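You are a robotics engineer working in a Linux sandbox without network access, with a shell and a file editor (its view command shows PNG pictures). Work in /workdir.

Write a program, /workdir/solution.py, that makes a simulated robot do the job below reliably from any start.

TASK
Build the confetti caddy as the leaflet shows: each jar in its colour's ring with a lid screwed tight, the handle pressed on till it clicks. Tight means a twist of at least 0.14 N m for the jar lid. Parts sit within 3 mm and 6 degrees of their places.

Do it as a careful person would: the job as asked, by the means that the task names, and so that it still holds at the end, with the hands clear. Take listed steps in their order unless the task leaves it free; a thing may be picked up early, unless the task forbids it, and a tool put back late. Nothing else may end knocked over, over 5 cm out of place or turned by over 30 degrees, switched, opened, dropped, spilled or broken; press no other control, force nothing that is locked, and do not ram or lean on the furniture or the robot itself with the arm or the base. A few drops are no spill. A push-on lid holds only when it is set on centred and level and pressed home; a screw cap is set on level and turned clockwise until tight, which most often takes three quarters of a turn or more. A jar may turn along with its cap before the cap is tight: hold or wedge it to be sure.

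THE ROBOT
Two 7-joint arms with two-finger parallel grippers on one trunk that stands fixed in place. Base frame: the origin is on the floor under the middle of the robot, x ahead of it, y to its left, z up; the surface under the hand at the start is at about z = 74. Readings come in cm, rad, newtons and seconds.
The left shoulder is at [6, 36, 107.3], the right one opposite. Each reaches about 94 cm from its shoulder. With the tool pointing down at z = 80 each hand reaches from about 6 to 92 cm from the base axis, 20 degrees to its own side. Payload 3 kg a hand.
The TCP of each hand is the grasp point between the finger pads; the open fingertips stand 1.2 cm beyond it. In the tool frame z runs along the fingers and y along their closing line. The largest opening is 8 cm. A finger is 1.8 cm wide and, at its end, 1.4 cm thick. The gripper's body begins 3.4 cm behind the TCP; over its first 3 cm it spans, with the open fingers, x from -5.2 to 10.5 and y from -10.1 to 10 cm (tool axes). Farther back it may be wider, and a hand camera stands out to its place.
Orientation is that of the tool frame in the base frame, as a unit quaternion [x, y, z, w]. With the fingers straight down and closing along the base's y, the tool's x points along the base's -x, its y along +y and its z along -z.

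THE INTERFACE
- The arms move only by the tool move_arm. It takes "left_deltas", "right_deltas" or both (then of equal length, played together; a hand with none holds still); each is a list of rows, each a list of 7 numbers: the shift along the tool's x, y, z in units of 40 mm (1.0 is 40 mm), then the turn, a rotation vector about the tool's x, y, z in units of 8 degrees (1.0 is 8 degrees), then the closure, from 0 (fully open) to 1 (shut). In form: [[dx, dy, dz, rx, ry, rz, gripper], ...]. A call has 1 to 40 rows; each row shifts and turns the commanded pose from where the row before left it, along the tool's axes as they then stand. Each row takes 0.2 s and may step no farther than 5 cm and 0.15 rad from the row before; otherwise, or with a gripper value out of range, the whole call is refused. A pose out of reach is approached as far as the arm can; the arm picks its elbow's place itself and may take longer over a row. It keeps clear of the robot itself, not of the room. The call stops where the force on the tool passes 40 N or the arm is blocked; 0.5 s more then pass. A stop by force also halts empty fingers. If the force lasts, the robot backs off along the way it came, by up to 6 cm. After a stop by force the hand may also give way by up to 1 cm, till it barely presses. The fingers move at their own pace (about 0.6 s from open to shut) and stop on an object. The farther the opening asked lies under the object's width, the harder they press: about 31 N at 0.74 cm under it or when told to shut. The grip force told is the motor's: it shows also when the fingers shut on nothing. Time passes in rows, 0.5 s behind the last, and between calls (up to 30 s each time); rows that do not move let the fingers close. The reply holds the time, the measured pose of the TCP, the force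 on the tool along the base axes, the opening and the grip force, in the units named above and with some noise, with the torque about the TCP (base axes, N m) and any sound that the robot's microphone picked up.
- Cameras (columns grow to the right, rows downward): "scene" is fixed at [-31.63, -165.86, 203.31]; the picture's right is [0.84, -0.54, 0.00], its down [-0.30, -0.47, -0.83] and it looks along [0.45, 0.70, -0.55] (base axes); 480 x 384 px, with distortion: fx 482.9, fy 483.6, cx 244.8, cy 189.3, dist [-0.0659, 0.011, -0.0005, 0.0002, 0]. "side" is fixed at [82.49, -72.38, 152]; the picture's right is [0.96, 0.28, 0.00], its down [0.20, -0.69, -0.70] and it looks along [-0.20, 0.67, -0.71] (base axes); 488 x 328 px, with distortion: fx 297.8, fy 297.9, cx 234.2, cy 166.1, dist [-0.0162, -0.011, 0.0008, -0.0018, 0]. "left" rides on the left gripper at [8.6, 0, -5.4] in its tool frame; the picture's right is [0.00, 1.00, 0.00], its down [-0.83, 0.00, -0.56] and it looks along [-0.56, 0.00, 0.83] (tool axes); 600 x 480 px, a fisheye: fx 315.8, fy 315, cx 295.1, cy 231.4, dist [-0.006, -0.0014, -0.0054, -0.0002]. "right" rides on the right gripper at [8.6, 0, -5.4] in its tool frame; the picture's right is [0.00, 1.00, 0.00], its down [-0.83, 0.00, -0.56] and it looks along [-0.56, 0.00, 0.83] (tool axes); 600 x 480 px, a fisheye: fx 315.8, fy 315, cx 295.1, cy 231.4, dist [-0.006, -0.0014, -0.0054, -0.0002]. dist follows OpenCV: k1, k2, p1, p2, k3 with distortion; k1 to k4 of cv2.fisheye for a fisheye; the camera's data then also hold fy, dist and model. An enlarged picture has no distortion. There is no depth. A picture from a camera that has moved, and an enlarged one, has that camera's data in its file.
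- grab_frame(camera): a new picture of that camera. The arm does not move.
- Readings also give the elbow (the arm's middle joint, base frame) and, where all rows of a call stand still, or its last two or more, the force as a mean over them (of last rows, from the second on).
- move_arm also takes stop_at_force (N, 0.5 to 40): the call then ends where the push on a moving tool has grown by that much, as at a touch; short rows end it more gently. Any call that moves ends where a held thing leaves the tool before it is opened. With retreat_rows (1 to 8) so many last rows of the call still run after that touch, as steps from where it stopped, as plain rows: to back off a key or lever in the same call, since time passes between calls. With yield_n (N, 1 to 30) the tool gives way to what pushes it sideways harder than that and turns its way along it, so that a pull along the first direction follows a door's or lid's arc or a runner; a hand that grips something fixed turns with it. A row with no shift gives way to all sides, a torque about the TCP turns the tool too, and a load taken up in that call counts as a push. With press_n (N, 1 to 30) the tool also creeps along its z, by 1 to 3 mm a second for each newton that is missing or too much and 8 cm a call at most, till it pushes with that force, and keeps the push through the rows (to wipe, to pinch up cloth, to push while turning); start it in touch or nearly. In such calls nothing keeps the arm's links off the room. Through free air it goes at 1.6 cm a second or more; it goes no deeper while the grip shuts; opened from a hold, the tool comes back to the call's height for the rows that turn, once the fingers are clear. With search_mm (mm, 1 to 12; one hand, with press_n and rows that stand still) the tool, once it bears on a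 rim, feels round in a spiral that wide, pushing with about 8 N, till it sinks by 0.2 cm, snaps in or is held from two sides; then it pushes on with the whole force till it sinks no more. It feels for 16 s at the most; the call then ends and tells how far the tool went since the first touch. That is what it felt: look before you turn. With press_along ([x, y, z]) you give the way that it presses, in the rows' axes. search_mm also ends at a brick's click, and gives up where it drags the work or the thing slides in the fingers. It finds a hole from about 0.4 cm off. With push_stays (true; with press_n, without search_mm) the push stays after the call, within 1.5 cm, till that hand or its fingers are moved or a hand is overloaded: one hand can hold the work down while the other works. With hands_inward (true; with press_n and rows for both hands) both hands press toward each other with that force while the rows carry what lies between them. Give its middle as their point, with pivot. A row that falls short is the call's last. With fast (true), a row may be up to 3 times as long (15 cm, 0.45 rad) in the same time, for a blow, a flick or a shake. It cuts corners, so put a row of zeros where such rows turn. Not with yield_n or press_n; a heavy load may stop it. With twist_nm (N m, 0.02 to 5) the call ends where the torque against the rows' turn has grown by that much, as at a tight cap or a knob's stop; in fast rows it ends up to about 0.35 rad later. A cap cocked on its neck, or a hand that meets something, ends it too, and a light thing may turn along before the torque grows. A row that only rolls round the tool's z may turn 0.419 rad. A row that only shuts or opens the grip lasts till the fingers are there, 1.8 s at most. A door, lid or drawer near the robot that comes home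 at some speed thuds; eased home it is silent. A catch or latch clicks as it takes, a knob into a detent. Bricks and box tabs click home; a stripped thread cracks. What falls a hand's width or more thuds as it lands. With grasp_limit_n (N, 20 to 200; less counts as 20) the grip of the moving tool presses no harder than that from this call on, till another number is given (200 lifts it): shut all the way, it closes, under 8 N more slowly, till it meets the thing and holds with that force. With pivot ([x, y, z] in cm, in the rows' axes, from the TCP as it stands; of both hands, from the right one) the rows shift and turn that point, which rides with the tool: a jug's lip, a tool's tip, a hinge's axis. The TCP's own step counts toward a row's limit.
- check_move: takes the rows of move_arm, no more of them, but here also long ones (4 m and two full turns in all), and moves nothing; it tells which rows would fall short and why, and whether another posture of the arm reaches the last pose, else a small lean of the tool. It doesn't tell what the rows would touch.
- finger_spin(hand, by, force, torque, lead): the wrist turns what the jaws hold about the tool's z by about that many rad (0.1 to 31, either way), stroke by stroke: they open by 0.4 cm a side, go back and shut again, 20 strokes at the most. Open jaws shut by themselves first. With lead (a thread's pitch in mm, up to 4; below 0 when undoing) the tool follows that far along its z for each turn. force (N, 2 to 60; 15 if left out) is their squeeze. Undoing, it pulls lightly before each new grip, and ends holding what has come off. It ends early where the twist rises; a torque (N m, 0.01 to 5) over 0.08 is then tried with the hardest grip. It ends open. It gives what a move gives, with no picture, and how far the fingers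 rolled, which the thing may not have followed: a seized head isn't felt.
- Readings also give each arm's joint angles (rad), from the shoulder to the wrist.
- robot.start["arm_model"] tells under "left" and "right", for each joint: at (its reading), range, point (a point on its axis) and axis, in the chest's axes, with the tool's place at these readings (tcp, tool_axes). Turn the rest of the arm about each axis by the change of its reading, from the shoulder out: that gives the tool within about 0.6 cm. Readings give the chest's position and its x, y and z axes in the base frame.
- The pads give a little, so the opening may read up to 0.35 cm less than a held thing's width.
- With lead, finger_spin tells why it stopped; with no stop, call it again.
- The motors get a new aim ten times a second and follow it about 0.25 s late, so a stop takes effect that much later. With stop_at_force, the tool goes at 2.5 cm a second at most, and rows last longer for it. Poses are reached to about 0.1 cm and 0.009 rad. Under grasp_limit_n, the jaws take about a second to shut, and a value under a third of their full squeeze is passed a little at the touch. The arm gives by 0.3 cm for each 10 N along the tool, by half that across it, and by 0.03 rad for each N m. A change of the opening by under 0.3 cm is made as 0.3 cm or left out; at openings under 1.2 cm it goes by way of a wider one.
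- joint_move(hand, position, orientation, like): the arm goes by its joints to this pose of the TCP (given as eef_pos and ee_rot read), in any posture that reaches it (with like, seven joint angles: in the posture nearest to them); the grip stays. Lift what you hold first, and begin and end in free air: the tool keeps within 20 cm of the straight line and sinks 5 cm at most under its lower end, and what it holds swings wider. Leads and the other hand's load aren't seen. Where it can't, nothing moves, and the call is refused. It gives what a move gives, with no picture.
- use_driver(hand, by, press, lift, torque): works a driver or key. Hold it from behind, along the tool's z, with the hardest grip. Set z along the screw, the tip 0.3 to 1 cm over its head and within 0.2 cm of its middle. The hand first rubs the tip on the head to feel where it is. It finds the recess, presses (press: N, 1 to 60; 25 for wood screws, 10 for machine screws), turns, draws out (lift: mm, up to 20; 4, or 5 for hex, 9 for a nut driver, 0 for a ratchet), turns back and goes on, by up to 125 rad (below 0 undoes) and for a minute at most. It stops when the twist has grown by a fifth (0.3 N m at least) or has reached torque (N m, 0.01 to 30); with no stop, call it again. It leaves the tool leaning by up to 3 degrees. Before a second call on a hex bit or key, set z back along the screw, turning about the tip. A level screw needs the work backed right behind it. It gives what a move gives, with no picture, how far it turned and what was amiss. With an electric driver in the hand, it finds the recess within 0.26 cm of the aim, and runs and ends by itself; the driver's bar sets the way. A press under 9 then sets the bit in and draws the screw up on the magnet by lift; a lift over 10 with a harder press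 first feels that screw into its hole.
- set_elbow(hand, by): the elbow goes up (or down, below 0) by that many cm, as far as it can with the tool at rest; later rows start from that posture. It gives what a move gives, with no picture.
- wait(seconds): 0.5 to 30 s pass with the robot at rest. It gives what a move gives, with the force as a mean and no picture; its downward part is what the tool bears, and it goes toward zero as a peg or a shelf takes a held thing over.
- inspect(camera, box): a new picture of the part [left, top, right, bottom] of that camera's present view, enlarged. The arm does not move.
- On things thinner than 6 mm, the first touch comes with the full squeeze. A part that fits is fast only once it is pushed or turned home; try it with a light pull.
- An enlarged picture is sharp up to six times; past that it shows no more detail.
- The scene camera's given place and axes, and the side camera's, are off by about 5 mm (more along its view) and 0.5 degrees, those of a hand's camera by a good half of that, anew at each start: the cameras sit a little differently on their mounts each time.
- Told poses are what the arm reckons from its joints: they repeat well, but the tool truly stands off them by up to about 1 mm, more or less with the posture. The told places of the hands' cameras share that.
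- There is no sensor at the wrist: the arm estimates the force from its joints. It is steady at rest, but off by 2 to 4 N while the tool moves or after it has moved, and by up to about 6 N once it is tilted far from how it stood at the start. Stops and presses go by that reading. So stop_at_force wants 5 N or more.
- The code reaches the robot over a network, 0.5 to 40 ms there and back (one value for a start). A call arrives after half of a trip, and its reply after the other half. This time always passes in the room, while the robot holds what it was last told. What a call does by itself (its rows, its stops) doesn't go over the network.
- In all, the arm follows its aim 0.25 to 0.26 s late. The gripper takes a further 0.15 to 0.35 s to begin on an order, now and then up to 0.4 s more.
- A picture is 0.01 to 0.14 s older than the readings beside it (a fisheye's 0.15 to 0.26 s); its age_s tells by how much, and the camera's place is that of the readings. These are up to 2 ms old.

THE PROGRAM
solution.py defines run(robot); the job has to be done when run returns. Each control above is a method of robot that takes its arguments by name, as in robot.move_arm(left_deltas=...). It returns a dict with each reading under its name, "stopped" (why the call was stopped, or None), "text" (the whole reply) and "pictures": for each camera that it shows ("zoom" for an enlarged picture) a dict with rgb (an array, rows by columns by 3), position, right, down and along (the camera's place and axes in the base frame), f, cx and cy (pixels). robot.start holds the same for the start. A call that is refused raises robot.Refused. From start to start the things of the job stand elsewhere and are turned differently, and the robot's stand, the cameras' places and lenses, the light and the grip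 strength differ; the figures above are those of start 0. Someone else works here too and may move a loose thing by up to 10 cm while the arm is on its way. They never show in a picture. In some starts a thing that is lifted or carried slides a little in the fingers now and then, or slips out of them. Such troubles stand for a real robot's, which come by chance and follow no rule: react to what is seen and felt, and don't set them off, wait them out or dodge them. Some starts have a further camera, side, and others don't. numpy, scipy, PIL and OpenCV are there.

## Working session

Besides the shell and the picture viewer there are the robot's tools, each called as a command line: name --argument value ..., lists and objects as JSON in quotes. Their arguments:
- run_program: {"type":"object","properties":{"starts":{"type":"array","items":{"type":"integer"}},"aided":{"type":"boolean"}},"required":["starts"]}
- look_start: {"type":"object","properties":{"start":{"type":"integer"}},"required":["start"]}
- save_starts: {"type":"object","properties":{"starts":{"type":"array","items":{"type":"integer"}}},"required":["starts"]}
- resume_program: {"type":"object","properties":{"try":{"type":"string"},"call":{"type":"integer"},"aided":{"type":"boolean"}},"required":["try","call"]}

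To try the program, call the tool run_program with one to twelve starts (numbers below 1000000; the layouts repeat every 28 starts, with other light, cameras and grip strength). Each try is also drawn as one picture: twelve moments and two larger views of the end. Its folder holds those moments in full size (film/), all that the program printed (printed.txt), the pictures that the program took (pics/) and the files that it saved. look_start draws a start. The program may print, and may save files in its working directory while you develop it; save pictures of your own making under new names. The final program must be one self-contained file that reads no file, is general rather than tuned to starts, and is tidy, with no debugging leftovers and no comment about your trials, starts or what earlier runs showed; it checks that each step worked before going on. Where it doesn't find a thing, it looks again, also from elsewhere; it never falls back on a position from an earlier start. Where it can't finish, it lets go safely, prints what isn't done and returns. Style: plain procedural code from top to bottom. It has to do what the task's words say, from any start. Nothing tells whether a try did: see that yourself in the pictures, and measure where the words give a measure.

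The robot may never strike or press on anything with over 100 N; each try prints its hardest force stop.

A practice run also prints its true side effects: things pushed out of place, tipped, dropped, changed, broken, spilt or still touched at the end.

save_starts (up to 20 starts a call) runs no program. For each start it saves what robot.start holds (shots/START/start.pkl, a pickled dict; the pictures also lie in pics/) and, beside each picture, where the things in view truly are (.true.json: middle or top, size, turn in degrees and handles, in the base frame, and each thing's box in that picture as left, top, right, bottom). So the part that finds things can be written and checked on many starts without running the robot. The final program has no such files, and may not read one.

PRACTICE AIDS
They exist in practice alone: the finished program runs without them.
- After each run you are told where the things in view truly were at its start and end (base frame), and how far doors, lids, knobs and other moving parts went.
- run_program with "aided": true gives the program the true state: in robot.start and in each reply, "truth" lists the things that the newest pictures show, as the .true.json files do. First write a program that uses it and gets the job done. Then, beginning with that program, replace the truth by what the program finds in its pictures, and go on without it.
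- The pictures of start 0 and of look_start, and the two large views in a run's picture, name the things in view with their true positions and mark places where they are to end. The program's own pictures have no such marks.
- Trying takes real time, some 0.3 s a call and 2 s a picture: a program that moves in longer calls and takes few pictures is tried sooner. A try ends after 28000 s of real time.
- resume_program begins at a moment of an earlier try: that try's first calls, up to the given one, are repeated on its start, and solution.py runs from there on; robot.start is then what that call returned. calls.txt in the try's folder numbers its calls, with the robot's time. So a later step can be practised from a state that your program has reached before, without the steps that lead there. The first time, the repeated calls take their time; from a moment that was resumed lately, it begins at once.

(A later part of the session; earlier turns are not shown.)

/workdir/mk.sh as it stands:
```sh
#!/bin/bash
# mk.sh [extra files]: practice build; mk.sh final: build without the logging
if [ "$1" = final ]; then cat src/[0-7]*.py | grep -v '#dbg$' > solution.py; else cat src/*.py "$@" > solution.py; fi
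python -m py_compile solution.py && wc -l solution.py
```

```bash
cd /workdir && cat src/60_handle.py
```

```text
# ---------------------------------------------------------------- picking and placing

def aim(part, pose, near):
    """The tool pose, in an orientation near the given one, at which a gripped part has a given pose."""
    p, R = part['grasp']
    tool = pose[1] @ R.T if part['kind'] == 'plate' else turn(swing(near @ R[:, 2], pose[1][:, 2])) @ near
    return pose[0] - tool @ p, tool


def drawn_back(tool, distance):
    """A tool pose moved away from what lies between the fingers, as nearly upward as these allow."""
    p, R = tool
    return p + distance * unit(UP - R[2, 1] * R[:, 1]), R


def check_neighbours(part, view):
    """Makes sure that the loose parts round a part, as far as they show, still are where they were."""
    for other in others(part):
        kind, pose = other['kind'], other['pose']
        if not other['seat'] and np.linalg.norm(pose[0] - part['pose'][0]) < 16:
            clear = unobstructed(view, kind, pose[0], other)
            if share_seen(kind, pose, clear) > .6:
                quality = match(kind, lock_on(kind, pose, [clear], .4, .1), [clear])
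                note('neighbour', kind=kind, pose=pose, quality=quality)  #dbg
                if quality < .12:
                    raise Trouble(f'a {kind} beside the {part["name"]} has moved')


def locate_held(part, tool, views, doubt):
    """Measures where a part that may have slid in the fingers is; a new pose must match better by doubt."""
    kind, pose = part['kind'], compose(tool, part['grasp'])
    if kind == 'plate':
        choices = [fit(kind, pose, views, size * np.array([.1, .1, .15, .03, .03, .05]), size * .3, pose[1]) for size in (1, 2, 4)]
    else:
        across, reach = tool[1][:, 1], .3 if kind == 'lid' else 1
        down = unit(across[2] * across - UP)
        frame = np.column_stack([down, np.cross(across, down), across])
        slid = lock_on(kind, (pose[0] + reach * down, pose[1]), views, reach, .07, frame=frame * [1, .15, 1])
        swung = lock_on(kind, pose, views, 2 * reach, .07, turn(np.outer(np.arange(-8, 9) * .06, across)), frame)
        choices = [fit(kind, pose, views, [.06, .05, .06, .01, .02, .01], .2, tool[1]),
                   fit(kind, slid, views, [.1, .05, .1, .01, .02, .01], .2, tool[1]),
                   fit(kind, swung, views, [.2, .05, .2, .01, .05, .01], .2, tool[1])]
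    qualities = [match(kind, choice, views) for choice in (pose, *choices)]
    best = np.argmax(np.subtract(qualities, [0, doubt, doubt + .1, doubt + (.4 if max(qualities[:3]) > .4 else .17)]))
    part['pose'] = (pose, *choices)[best]
    note('hold', kind=kind, before=pose, pose=part['pose'], quality=qualities[best], seen=share_seen(kind, pose, views[0]), tool=tool, all=qualities)  #dbg
    if qualities[best] < .2:
        raise Trouble(f'the {part["name"]} does not sit in the fingers as it should')
    part['grasp'] = compose(invert(tool), part['pose'])


def holds(hand, part):
    return abs(readings[hand + '_gripper_width'] - part['width'] + .1) < .45


def check_hold(robot, hand, doubt=.08):
    """Makes sure that the hand still carries its part and measures how that sits; gives the picture taken."""
    part, tool = loads[hand], tool_pose(hand)
    if not holds(hand, part):
        raise Trouble(f'the {part["name"]} has slipped in the fingers')
    view = close_view(robot, hand, compose(tool, part['grasp'])[0] - UP * 2, 14 if part['kind'] == 'plate' else 7)
    locate_held(part, tool, [view], doubt)
    return view


def grip(robot, hand, part):
    """Shuts the fingers on a part, which centres it between them."""
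    set_grip(robot, hand, 0)
    if not holds(hand, part):
        set_grip(robot, hand, part['width'] + PLAY)
        raise Trouble(f'the fingers missed the {part["name"]}')
    part['grasp'] = centred(compose(invert(tool_pose(hand)), part['pose']))
    loads[hand] = part


def reach_for(robot, part, way):
    """Brings the open fingers round a part, looking at it on the way down, and shuts them."""
    hand = way['hand']
    part.update(pose=way['start'], grasp=way['grasp'], width=way['width'])
    goal = lambda: aim(part, part['pose'], way['take'])
    park(robot, OTHER[hand])
    set_grip(robot, hand, opening(part['kind'], part['pose'], way))
    top = (part['pose'][0] + surface(part['kind']) @ part['pose'][1].T)[:, 2].max()
    gap = max(top - goal()[0][2], 0) + 1.8
    travel(robot, hand, drawn_back(goal(), gap + 4))
    wide = wide_view(robot, hand)
    check_neighbours(part, wide)
    views = [wide]
    for lower in (True, False):
        views.append(close_view(robot, hand, part['pose'][0], 14 if part['kind'] == 'plate' else 6))
        if refit(part, views[-2:]) < .25 or match(part['kind'], part['pose'], views[-1:]) < .15:
            raise Trouble(f'the {part["name"]} is not where it was')
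        move(robot, **{hand: [drawn_back(goal(), gap)]})
    if feel(robot, hand, goal(), 7) and np.linalg.norm(tool_pose(hand)[0] - goal()[0]) > .25:
        raise Trouble(f'the fingers met something beside the {part["name"]}')
    grip(robot, hand, part)
    part['origin'] = seat_for(part['seat']) if part['seat'] else dict(pose=part['pose'], depth=2.5, mark=None)


def lift(robot, hand):
    """Draws the gripped part straight up out of its place; a jar that leans in a ring is set upright first."""
    part = loads[hand]
    part['seat'] = None
    for ring in [seat_for(f'{colour} jar') for colour in RINGS if 'jar' in part['kind'] and tilt_of(part['pose']) > .1]:
        if np.linalg.norm(part['pose'][0] - ring['pose'][0]) < 1.2:
            move(robot, **{hand: [aim(part, raised(ring['pose'], .4), tool_pose(hand)[1])]})
            part['origin'] = ring
    end = raised(tool_pose(hand), 6)
    if feel(robot, hand, end, 20, .5):
        raise Trouble(f'the {part["name"]} did not come along')
    check_hold(robot, hand, -.03)


def find_seat(robot, hand, name, view):
    """The pose of a seat as seen from where the hand is: by the whole caddy first, then by its hole, ring or jar."""
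    shows = name == 'well plate' or track_caddy([wide_view(robot, hand)], .8) > .3
    seat = seat_for(name)
    (p, R), mark = seat['pose'], seat['mark']
    if mark in MARK_HEIGHTS:
        pose = np.append(p[:2], scene['base'][0][2] + MARK_HEIGHTS[mark]), R
        view = unobstructed(view, mark, pose[0], part_in(name.replace('lid', 'jar')))
        found = fit(mark, lock_on(mark, pose, [view], .25, .06), [view], [.1, .1, .02, 0, 0, 0], .15)
        note('mark', kind=mark, before=pose, pose=found, quality=match(mark, found, [view]), seen=share_seen(mark, found, view))  #dbg
        if match(mark, found, [view]) > .3:
            p, shows = np.append(found[0][:2], p[2]), True
    if not shows:
        raise Trouble('the caddy is not where it was')
    return p, R


def sink(robot, hand, height, stop):
    """Lowers the tool until what it holds bears; where that is above the given height, feels for the way in."""
    left = lambda: tool_pose(hand)[0][2] - height
    push = lambda force: feel(robot, hand, raised(tool_pose(hand), -left() - .6), force, .2)
    push(7)
    note('touch', name=stop.get('name'), left=left())  #dbg
    for twist in (.01, -.02, .03, -.04) * bool(stop['mark']):
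        if left() < .35:
            break
        press(robot, hand, 10)
        p, R = tool_pose(hand)
        if left() > max(stop['depth'] - .45, .35):
            press(robot, hand, 12, search_mm=3)
        elif left() > .35 and stop['mark'] == 'tool hole':
            mouth = np.append(loads[hand]['pose'][0][:2], scene['base'][0][2] + MARK_HEIGHTS['tool hole'])
            cone = [turn(.05 * np.sin(a / 6) * heading(a)) for a in np.linspace(0, 6 * np.pi, 36)]
            press(robot, hand, 7, [(mouth + lean @ (p - mouth), lean @ R) for lean in cone])
        elif left() > .35:
            play(robot, {hand: [(p + .3 * UP, R), (p + .3 * UP, turn(UP * twist) @ R)]})
        push(7)
        note('search', name=stop.get('name'), left=left())  #dbg
    return left()


def set_down(robot, hand, stop, near):
    """Brings the carried part to a seat or a rest and lowers it until it bears there."""
    part, pose = loads[hand], stop['pose']
    travel(robot, hand, raised(aim(part, pose, near), stop['depth'] + 2.5))
    view = check_hold(robot, hand)
    if stop['mark']:
        pose = find_seat(robot, hand, stop['name'], view)
    goal = aim(part, pose, near)
    move(robot, **{hand: [raised(goal, stop['depth'] + 2), raised(goal, stop['depth'] + .6)]})
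    part['pose'] = pose
    left = sink(robot, hand, goal[0][2], stop)
    part['pose'] = compose(tool_pose(hand), part['grasp'])
    if stop['mark'] and abs(left) > .5:
        raise Trouble(f'the {part["name"]} did not go home')


def let_go(robot, hand, seat):
    """Opens the fingers, draws them off and checks that the part has stayed."""
    part = loads.pop(hand)
    set_grip(robot, hand, opening(part['kind'], part['pose'], dict(part, play=PLAY)))
    part['seat'] = seat
    move(robot, **{hand: [drawn_back(tool_pose(hand), 6)]})
    quality = refit(part, [close_view(robot, hand, part['pose'][0], 14 if part['kind'] == 'plate' else 6)])
    if quality < .2 or seat and not sits_in(part, seat):
        part['seat'] = None
        raise Trouble(f'the {part["name"]} did not stay where it was put')
    if seat:
        note('seated', name=seat, pose=part['pose'], seat=seat_for(seat)['pose'])  #dbg
        part['pose'] = seat_for(seat)['pose']


def bring(robot, part, goals, way):
    """Brings a part to one of its goals, by way of rests where that needs another grip. The hand still holds it there."""
    for _ in range(5):
        if way is None:
            break
        note('way', name=part['name'], way=way)  #dbg
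        if way['stop'].get('name') == 'well plate':
            # The plate will hide the base, so the base is measured beforehand from the same posture.
            park(robot, OTHER[way['hand']])
            travel(robot, way['hand'], (way['stop']['pose'][0] + UP * (way['stop']['depth'] + 4.3), way['give']))
            if track_caddy([wide_view(robot, way['hand'])], .8) < .3:
                raise Trouble('the base is not where it was')
        reach_for(robot, part, way)
        lift(robot, way['hand'])
        set_down(robot, way['hand'], way['stop'], way['arc'][0] if way['stop']['mark'] == 'jar' else way['give'])
        if any(way['stop'] is goal for goal in goals):
            return way
        let_go(robot, way['hand'], None)
        way = plan(part, goals)
    raise Trouble(f'no way to bring the {part["name"]} to its place')


def put_away(robot, hand):
    """Puts a carried part back where it came from, or else on a free place that suits the grip."""
    part = loads[hand]
    move(robot, **{hand: [raised(tool_pose(hand), 5)]})
    for stop in part['origin'], *rests_for(part, False), *rests_for(part, True):
        costs = grasp_costs(part, stop['pose'], [dict(part, play=PLAY, penalty=0)])[HANDS.index(hand), 0]
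        if np.isfinite(costs.min()):
            set_down(robot, hand, stop, tool_choices(stop['pose'], part['grasp'])[1][costs.argmin()])
            return let_go(robot, hand, stop.get('name'))


def withdraw(robot, hand):
    """Opens the fingers, takes them up and away, and brings the arm into its usual posture."""
    set_grip(robot, hand, min(readings[hand + '_gripper_width'] + PLAY, 8))
    p, R = tool = tool_pose(hand)
    clear = (p - 8 * R[:, 2], R) if R[2, 2] > -.3 else drawn_back(tool, 5)
    play(robot, {hand: line(hand, tool, clear) + line(hand, clear, raised(clear, max(100 - clear[0][2], 0)))})
    angles = readings[hand + '_joint angles']
    if abs(angles[0]) > 1.8 or abs(angles[2]) > 1.8:
        place = PARKED[hand][0] + 8 * UP
        usual = [.3 * SIDE[hand], .1, 0, 2, 0, 1, .3 * SIDE[hand]]
        readings.update(robot.joint_move(hand=hand, position=place.tolist(), orientation=[0, 1, 0, 0], like=usual))


def free_hands(robot):
    """Leaves both hands empty and clear of the work, whatever they were doing."""
    for hand in sorted(HANDS, key=lambda hand: hand in loads):
        if hand in loads and readings[hand + '_gripper_width'] > .5:
            with contextlib.suppress(Trouble):
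                park(robot, OTHER[hand])
                put_away(robot, hand)
        if loads.pop(hand, None) and readings[hand + '_gripper_width'] > .5:
            feel(robot, hand, raised(tool_pose(hand), TABLE + 1 - tool_pose(hand)[0][2]), 7)
        withdraw(robot, hand)
```

```bash
cd /workdir && cat src/70_job.py
```

```text
# ---------------------------------------------------------------- lids

def screw_in_place(robot, hand, jar, arc, angle):
    """Turns a lid clockwise on its jar, stroke by stroke, under a light push."""
    while angle > 0:
        start, stroke = tool_pose(hand), min(angle, max(len(arc) - 1, 1) * AROUND[1])
        axis = compose(start, jar['grasp'])[0]
        turning = lambda pose, by: [(axis + turn(UP * a) @ (pose[0] - axis), turn(UP * a) @ pose[1])
                                    for a in np.linspace(0, by, int(abs(by) / .14) + 2)]
        if press(robot, hand, 6, turning(start, -stroke)) or not holds(hand, jar):
            raise Trouble(f'the lid of the {jar["name"]} does not turn')
        angle -= stroke
        note('stroke', stroke=stroke, drop=start[0][2] - tool_pose(hand)[0][2])  #dbg
        if angle > 0:
            back = turning(raised(turning(start, -stroke)[-1], tool_pose(hand)[0][2] - start[0][2]), min(stroke, angle))
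            set_grip(robot, hand, jar['width'] + PLAY)
            play(robot, {hand: [raised(pose, .3) for pose in back]})
            move(robot, **{hand: back[-1:]})
            set_grip(robot, hand, 0)


def hand_over(robot, jar, giver, taker, width):
    """Shuts one hand on a jar that the other holds, and opens the other."""
    held = dict(jar)
    jar['width'] = width
    try:
        grip(robot, taker, jar)
    except Trouble:
        jar.update(held)
        raise
    del loads[giver]
    set_grip(robot, giver, held['width'] + 2.2)


def tighten(robot, hand, jar):
    """Holds a lifted jar by its body with the other hand and turns its lid until the twist is high enough."""
    helper, (x, y, _) = OTHER[hand], scene['base'][0]
    travel(robot, hand, aim(jar, (np.array([max(x - 14, 52), y / 2 + 4 * SIDE[hand], 97]), LEVEL), DOWN))
    check_hold(robot, hand)
    R = pointing(-1.35 * SIDE[helper], 1.62, -1.35 * SIDE[helper])
    beside = lambda gap: (jar['pose'][0] - 2.2 * jar['pose'][1][:, 2] - (gap + .25) * R[:, 2], R)
    set_grip(robot, helper, 6)
    travel(robot, helper, beside(8))
    carry = dict(jar), tool_pose(hand)[1]
    locate_held(jar, tool_pose(hand), [close_view(robot, helper, jar['pose'][0], 7)], 0)
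    move(robot, **{helper: [beside(3)]})
    if feel(robot, helper, beside(0), 8):
        raise Trouble(f'the {helper} hand met the {jar["name"]} too early')
    hand_over(robot, jar, hand, helper, 3.8)
    p, axes = jar['pose']
    over = p + 4.95 * axes[:, 2], turn(swing(UP, axes[:, 2])) @ DOWN
    move(robot, **{hand: [over]})
    readings.update(robot.finger_spin(hand=hand, by=9, force=20, torque=.22, lead=3.5))
    note('spin', text=readings['text'][-130:], stopped=readings['stopped'])  #dbg
    jar['fast'] = 'rose to the torque' in str(readings['stopped'])
    move(robot, **{hand: [over]})
    close_view(robot, helper, jar['pose'][0], 7); note('spun', name=jar['name'])  #dbg
    # The felt twist is noisy, so a last stroke goes on until the lightly shut fingers slide on the lid.
    set_grip(robot, hand, 0, grasp_limit_n=24)
    play(robot, {hand: [(over[0], over[1] @ turn(UP * angle)) for angle in np.linspace(.1, .8, 8)]})
    set_grip(robot, hand, 5.6, grasp_limit_n=200)
    check_hold(robot, helper)
    note('spun', name=jar['name'])  #dbg
    move(robot, **{hand: [aim(carry[0], jar['pose'], carry[1])]})
    hand_over(robot, jar, helper, hand, 3.4)
    move(robot, **{helper: [beside(8)]})
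    park(robot, helper)


def close_jar(robot, name, part, way):
    """Starts a lid on a seated jar, takes the jar out to tighten the lid, and puts it back into its ring."""
    jar, ring = part_in(name.replace('lid', 'jar')), seat_for(name.replace('lid', 'jar'))
    if part is jar:
        reach_for(robot, jar, dict(way, take=way['arc'][0]))
    else:
        lidded.add(jar['colours'])
        way = bring(robot, part, [way['goal']], way)
        parts[:] = others(part)
        jar.update(kind='closed jar', width=part['width'], grasp=compose(part['grasp'], (-UP * LID_ON_JAR, LEVEL)), origin=ring)
        loads[way['hand']] = jar
    hand = way['hand']
    screw_in_place(robot, hand, jar, way['arc'], 4.4)
    lift(robot, hand)
    tighten(robot, hand, jar)
    set_down(robot, hand, ring, way['give'])
    let_go(robot, hand, ring['name'])
    if not jar['fast']:
        raise Trouble(f'the {name} did not get tight')


# ---------------------------------------------------------------- the job

def clear_round_base(robot):
    """Moves aside the lids and the handle where the built caddy would keep the hands from them."""
    caddy = [block(scene['base'], 6.25, 12.5, .2, 80.2), block(scene['base'], 3.4, 6.2, 2.2, 86), block(scene['base'], 0, 10.6, 1, 87)]
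    for part in parts:
        if part['kind'] in ('lid', 'handle') and not part['seat'] and distances(part['pose'][0], caddy) < 12:
            ways = grasps(part['kind'])
            cost = lambda pose: grasp_costs(part, pose, ways, caddy).min()
            if cost(part['pose']) > 8:
                rests = [rest for lying in (False, True) for rest in rests_for(part, lying) if cost(rest['pose']) < 3]
                way = plan(part, rests)
                if way:
                    let_go(robot, bring(robot, part, rests, way)['hand'], None)


def press_handle(robot, handle, way):
    """Pushes the handle down on its post with the shut fingertips, harder and harder until it clicks."""
    hand, R = way['hand'], way['give']
    clicked = lambda: any('snap' in sound for sound in sounds)
    if not clicked():
        park(robot, OTHER[hand])
        touching = handle['pose'][0] + 4.2 * UP - 1.15 * R[:, 2], R
        travel(robot, hand, raised(touching, 3))
        set_grip(robot, hand, 0)
        feel(robot, hand, raised(touching, -1), 6, .2)
        for force in 12, 18, 24, 30:
            if not clicked():
                press(robot, hand, force)
                note('press', force=force, z=tool_pose(hand)[0] - touching[0], clicked=clicked())  #dbg
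        if not clicked():
            feel(robot, hand, raised(tool_pose(hand), -.4), 8, .05)
        move(robot, **{hand: [raised(touching, 5)]})
    handle['fast'] = clicked()
    if not handle['fast']:
        raise Trouble('the handle did not click')


def steps_left():
    """The steps that are not done; a lid has to be tight on a seated jar, and the handle has to have clicked."""
    done = [part['seat'] for part in parts if part['kind'] != 'handle']
    done += [part['seat'].replace('jar', 'lid') for part in parts if part['seat'] and part.get('fast')]
    return [name for name in SEATS if name not in done]


def parts_for(name):
    """The parts that could go to a seat: upright ones before others, near ones before far ones."""
    kind, begun = SEATS[name][0], part_in(name.replace('lid', 'jar'))
    if begun and begun['kind'] != 'jar':
        return [begun]
    loose = [part for part in parts if part['name'] in (name, kind) and part['name'] != 'jar' and not part['seat']]
    return sorted(loose, key=lambda part: (tilt_of(part['pose']) > .1, np.linalg.norm(part['pose'][0] - seat_for(name)['pose'][0])))


def next_step():
    """The next step of the leaflet; among steps of one kind, an easy one goes before an awkward one."""
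    left, options = steps_left(), []
    for name in [name for name in left if SEATS[name][0] == SEATS[left[0]][0]]:
        for part in parts_for(name)[:3]:
            seat = seat_for(part['seat'] or name)
            way = plan(part, [seat])
            if way:
                options.append((name, part, dict(way, goal=seat)))
                if way['cost'] < 2 * REGRASP:
                    return options[-1]
    if not options:
        raise Trouble(f'no part for the {left[0]} is in sight and in reach')
    return min(options, key=lambda option: option[2]['cost'])


def build(robot):
    while steps_left():
        name, part, way = next_step()
        if SEATS[name][0] == 'lid':
            close_jar(robot, name, part, way)
        elif part['seat']:
            press_handle(robot, part, way)
        else:
            sounds.clear()
            let_go(robot, bring(robot, part, [way['goal']], way)['hand'], name)
        note('done', name=name)  #dbg


def run(robot):
    readings.update(robot.start)
    fewest, idle = len(SEATS), 0
    while idle < 5:
        try:
            if 'wood' not in scene:
                find_work(robot, (0, 6, -6, 3, -3)[idle])
            survey(robot)
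            if not steps_left():
                break
            clear_round_base(robot)
            build(robot)
        except (Trouble, robot.Refused) as trouble:
            print('Looking again:', trouble)
            note('trouble', text=str(trouble))  #dbg
            with contextlib.suppress(robot.Refused):
                free_hands(robot)
        idle = 0 if len(steps_left()) < fewest else idle + 1
        fewest = min(fewest, len(steps_left()))
    for hand in HANDS:
        with contextlib.suppress(Trouble, robot.Refused, KeyError):
            park(robot, hand)
    print('Not done: ' + ', '.join(steps_left()) if steps_left() else 'The caddy is built.')
```

```bash
cd /workdir && ./mk.sh && cp -r src tmp/src_ctx8_start && cat src/20_find.py
```

```text
1649 solution.py
# ---------------------------------------------------------------- finding the parts

def others(*skipped):
    return [part for part in parts if not any(part is other for other in skipped)]


def slabs(*skipped):
    """What lies flat on the table: (pose of the top's middle, half sizes)."""
    plates = [part for part in others(*skipped) if part['kind'] == 'plate']
    return [(scene[name], *SLABS[name][:2]) for name in SLABS if name in scene] + [(part['pose'], 6.25, 12.5) for part in plates]


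def ground(points):
    """The height of the table, or of what lies flat on it, under some points."""
    return np.max([np.where((np.abs((points - p) @ R)[..., :2] < size).all(-1), p[2], TABLE) for (p, R), *size in slabs()], 0)


def part_in(name):
    return next((part for part in parts if part['seat'] == name), None)


def seat_for(name):
    _, place, height, depth, mark = SEATS[name]
    p, R = compose(scene['base'], (np.array([*place, height - BASE_TOP]), LEVEL))
    return dict(name=name, pose=(p, R), depth=depth, mark=mark)


def sits_in(part, name):
    p, R = compose(invert(seat_for(name)['pose']), part['pose'])
    return np.linalg.norm(p) < .45 and tilt_of((p, R)) < .1


def resting(kind, places, R):
    """The middles of a part that rests at these places in this attitude."""
    axis = R[:, 2]
    rims = np.array([(radius, height) for radius, *ends in BULK[kind] for height in ends])
    lowest = rims @ [unit(axis[2] * axis - UP), axis]
    lowest = lowest[lowest[:, 2].argmin()]
    height = ground(places + lowest)
    if axis[2] > .99 and kind == 'pillar':
        height = height - .9 * (height > MAT_TOP + .5)
    if axis[2] > .99 and kind in TOOL_HOLES:
        height = np.minimum(height, MAT_TOP)
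    return np.concatenate([places[..., :2], (height - lowest[2])[..., None]], -1)


def colour_map(view):
    """For each pixel, the number of the nearest of the TINTS, counted from 1; 0 where the picture is blanked."""
    if 'colours' not in view['fields']:
        tints = tint(np.float32(cv2.medianBlur(view['rgb'], 5))) - scene['wood'][view['hand']]
        nearest = np.argmin([((tints - np.float32(t)) ** 2).sum(2) for t in TINTS.values()], 0)
        view['fields']['colours'] = np.uint8((nearest + 1) * np.isfinite(view['smooth'][..., 0]))
    return view['fields']['colours']


def colour_share(colours, views, points):
    """The share of the views in which each point has one of these colours."""
    wanted = np.array([False] + [name in colours for name in TINTS])
    shown = np.array([sample(colour_map(view), project(view, points), 0, cv2.INTER_NEAREST) for view in views])
    return wanted[shown].sum(0) / np.maximum((shown > 0).sum(0), min(len(views), 2))


def spine(kind, pose, count=5):
    return pose[0][..., None, :] + np.linspace(-.28, .28, count)[:, None] * LENGTHS[kind] * pose[1][:, 2]


def within(part, points, margin):
    x, y, z = np.moveaxis((points - part['pose'][0]) @ part['pose'][1], -1, 0)
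    return np.any([(np.hypot(x, y) < radius + margin) & (low - margin < z) & (z < high + margin)
                   for radius, low, high in BULK[part['kind']]], 0)


def unobstructed(view, kind, point, *skipped):
    """A copy of a view of something at a point, in which the parts that may stand before it are blanked."""
    hidden, sight = np.zeros(view['smooth'].shape[:2], np.uint8), point - view['eye']
    floor = point[2] if kind in FLAT_EDGES else min(ground(point), point[2])
    for part in others(*skipped):
        p, R = part['pose']
        points = p + surface(part['kind']) @ R.T
        points = points[(points[:, 2] > floor + .15) & (unit(points - view['eye']) @ view['axes'][2] > .3)]
        if len(points) and (kind in FLAT_EDGES or np.linalg.norm((p - view['eye'])[:2]) < np.linalg.norm(sight[:2]) + 1):
            cover(hidden, view, points)
    hidden = cv2.dilate(hidden, np.ones((5, 5)))
    return dict(view, smooth=np.where(hidden[..., None], np.nan, view['smooth']), floor=floor, fields={})


def best_views(views, point, count):
    """The nearest views that show a point."""
    showing = [view for view in views if np.isfinite(sample(view['smooth'], project(view, point))).all()]
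    return sorted(showing, key=lambda view: np.linalg.norm(view['eye'] - point))[:count]


def search(kind, colours, views, attitudes, share):
    """Tries a kind of part all over the work surface; gives the poses that match the pictures, the best first."""
    mat = scene['mat']
    places = mat[0] + flat_grid(0, SLABS['mat'][0] + 11, SLABS['mat'][1] + 11, .3).reshape(-1, 3) @ mat[1].T
    middles = resting(kind, places, attitudes[0])
    before_leaflet = ((places - scene['first mat'][0]) @ scene['first mat'][1])[:, 0] < 20 + LENGTHS[kind] / 2
    free = before_leaflet & (colour_share(colours, views, middles) > share - .1)
    for part in parts:
        free[free] = ~within(part, middles[free], .2)
    places, found = places[free], []
    tiles = np.floor(places[:, :2] / 4) @ [1, 1000]
    for R in attitudes:
        middles = resting(kind, places, R)
        likely = colour_share(colours, views, spine(kind, (middles, R))).mean(1) > share
        for tile in np.unique(tiles[likely]):
            centres = middles[likely & (tiles == tile)]
            scores = sum(edge_scores(view, kind, R, centres, .15) for view in best_views(views, centres.mean(0), 4)) / 4
            found.append((np.max(scores), (centres[np.argmax(scores)], R)))
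    kept = []
    for score, pose in sorted(found, key=lambda pair: -pair[0]):
        if score > .15 and sum(np.linalg.norm(pose[0] - other[0]) < 2 for other in kept) < 2:
            kept.append(pose)
    return kept


def settle(kind, colours, pose, views):
    """Fits a resting part to the pictures, a jar that may have a lid in both ways; gives the match, the kind and the pose."""
    freedom = [.4, .4, .05, 0, 0, 0] if abs(pose[1][2, 2]) > .99 else [.5, .5, .3, .15, .15, .15]
    kinds = ('jar', 'closed jar') if 'jar' in kind and colours in lidded else (kind,)
    fits = [(kind, fit(kind, pose, views, freedom)) for kind in kinds]
    return max(((match(kind, pose, views), kind, pose) for kind, pose in fits), key=lambda found: found[0])


def count_of(kind, colours):
    """How many parts of a kind are known; a closed jar counts as a lid, too."""
    return sum(kind in part['kind'] and part['colours'] == colours or (kind, part['kind']) == ('lid', 'closed jar')
               for part in parts)


def attitudes_at(kind, degrees):
    bearings = np.radians(np.arange(0, 180 if (kind, degrees) == ('pillar', 90) else 360, 45 if kind == 'lid' else 15))
    return [tipped(np.radians(degrees), bearing) for bearing in (bearings if degrees % 180 else [0])]


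def in_seat(name, views):
    """The likeliest pose of a part in a seat; a jar may lean in its ring."""
    kind, (p, _) = SEATS[name][0], seat_for(name)['pose']
    poses = [(p + 1.1 * (R[:, 2] - UP) + .023 * tilt * UP, R)
             for tilt in ((0, 10, 15) if kind == 'jar' else (0,)) for R in attitudes_at(kind, tilt)]
    views = [dict(view, floor=ground(p)) for view in best_views(views, p, 4)]
    return max(poses, key=lambda pose: sum(edge_scores(view, kind, pose[1], pose[0][None], .15)[0] for view in views))


def find_parts(kind, colours, count, views):
    """Adds the parts of a kind that are not known yet, trying the likeliest attitudes first."""
    rounds = {'lid': [(0, 20), (90,)], 'handle': [(0, 87)], 'pillar': [(0,), (90, 75, 60)]}.get(kind, [(0,), (90, 78, 66, 54)])
    wanted = lambda: count > count_of(kind, colours)
    seats = [in_seat(name, views) for name in SEATS if SEATS[name][0] == kind != 'lid' and not part_in(name)
             and (kind != 'jar' or part_in('well plate') and name.replace('silver', 'white').startswith(colours))]
    for tilts, share in itertools.product(rounds, (.65, .4)):
        if wanted():
            poses = [pose for tilt in tilts for pose in search(kind, colours, views, attitudes_at(kind, tilt), share)[:25]]
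            poses += [pose for pose in seats if colour_share(colours, views, spine(kind, pose)).max() > share - .2]
            fits = [settle(kind, colours, pose, [dict(view, floor=ground(pose[0])) for view in best_views(views, pose[0], 4)])
                    for pose in poses]
            for quality, found, pose in sorted(fits, key=lambda one: -one[0] - .05 * (abs(one[2][1][2, 2]) > .999)):
                overlaps = any(within(part, spine(kind, pose), .3).any() for part in parts)
                if not overlaps: LOG.append((kind, tilts, wanted(), pose, quality))  #dbg
                if wanted() and quality > (.3 if share > .5 else .4) and not overlaps:
                    parts.append(dict(kind=found, colours=colours, pose=pose, name=kind, seat=None))


def tints_at(views, points):
    return middle_value(np.vstack([tint(sample(view['smooth'], project(view, points))) for view in views]))


def find_plate(views):
    """Adds the loose well plate, found by its six rings; their colours tell which way round it lies."""
    step, (p, R) = .3, scene['mat']
    places = flat_grid(p + UP * (BASE_TOP - MAT_TOP), 27, 51, step)
    rings = np.zeros(places.shape[:2], np.float32)
    for tile in itertools.product(*([slice(i, i + 20) for i in range(0, n, 20)] for n in rings.shape)):
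        centres = places[tile].reshape(-1, 3)
        for view in best_views(views, centres.mean(0), 4):
            rings[tile] += edge_scores(view, 'ring', LEVEL, centres, .15).reshape(rings[tile].shape)
    turns = turn(np.radians(np.arange(-90, 90, 2))[:, None] * UP)
    shifts = np.round(np.array(list(RINGS.values())) @ turns[:, :2, :2].transpose(0, 2, 1) / step).astype(int)
    scores = np.array([sum(np.roll(rings, -shift, (0, 1)) for shift in six) for six in shifts])
    which, *where = np.unravel_index(scores.argmax(), scores.shape)
    views = best_views(views, places[tuple(where)], 5)
    p, R = fit('plate', (places[tuple(where)], turns[which]), views, [.4, .4, .1, .005, .005, .04])
    blue, gold = (tints_at(views, p + circle_edges(*RINGS[name], 0, 2.4)[:, :3] @ R.T)[1] for name in ('blue', 'gold'))
    LOG.append(('plate', match('plate', (p, R), views), blue, gold))  #dbg
    if match('plate', (p, R), views) > .35:
        parts.append(dict(kind='plate', colours=(), pose=(p, R if blue > gold else R * [-1, -1, 1]), name='plate', seat=None))


def label_shade(jar, views):
    """How much brighter a jar's label is than the confetti above it."""
    (p, R), shades = jar['pose'], []
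    for view in best_views(views, p, 6):
        view, axis = unobstructed(view, 'jar', p, jar), R[:, 2]
        facing = unit(np.cross(axis, np.cross(view['eye'] - p, axis)))
        front = p + 1.9 * turn(np.linspace(-.7, .7, 7)[:, None] * axis) @ facing
        label, confetti = (sample(view['smooth'], project(view, front + np.linspace(*band, 9)[:, None, None] * axis))
                           for band in ((-1.5, 1.1), (1.8, 2.8)))
        shades.append(np.log(middle_value(label.sum(2)) / middle_value(confetti.sum(2))))
    return middle_value(np.concatenate(shades))


def name_jars(views):
    """Names the jars by colour. Silver and white differ in their labels, so both are named only when both are known."""
    pale = [part for part in parts if 'jar' in part['kind'] and part['colours'] == ('white',)]
    loose = sorted((jar for jar in pale if not jar['seat']), key=lambda jar: label_shade(jar, views))
    for jar, name in zip(loose * (len(pale) == 2), [name for name in ('silver jar', 'white jar') if not part_in(name)]):
        jar['name'] = name
    for part in parts:
        if 'jar' in part['kind'] and part['colours'] != ('white',):
            part['name'] = part['colours'][0] + ' jar'
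```

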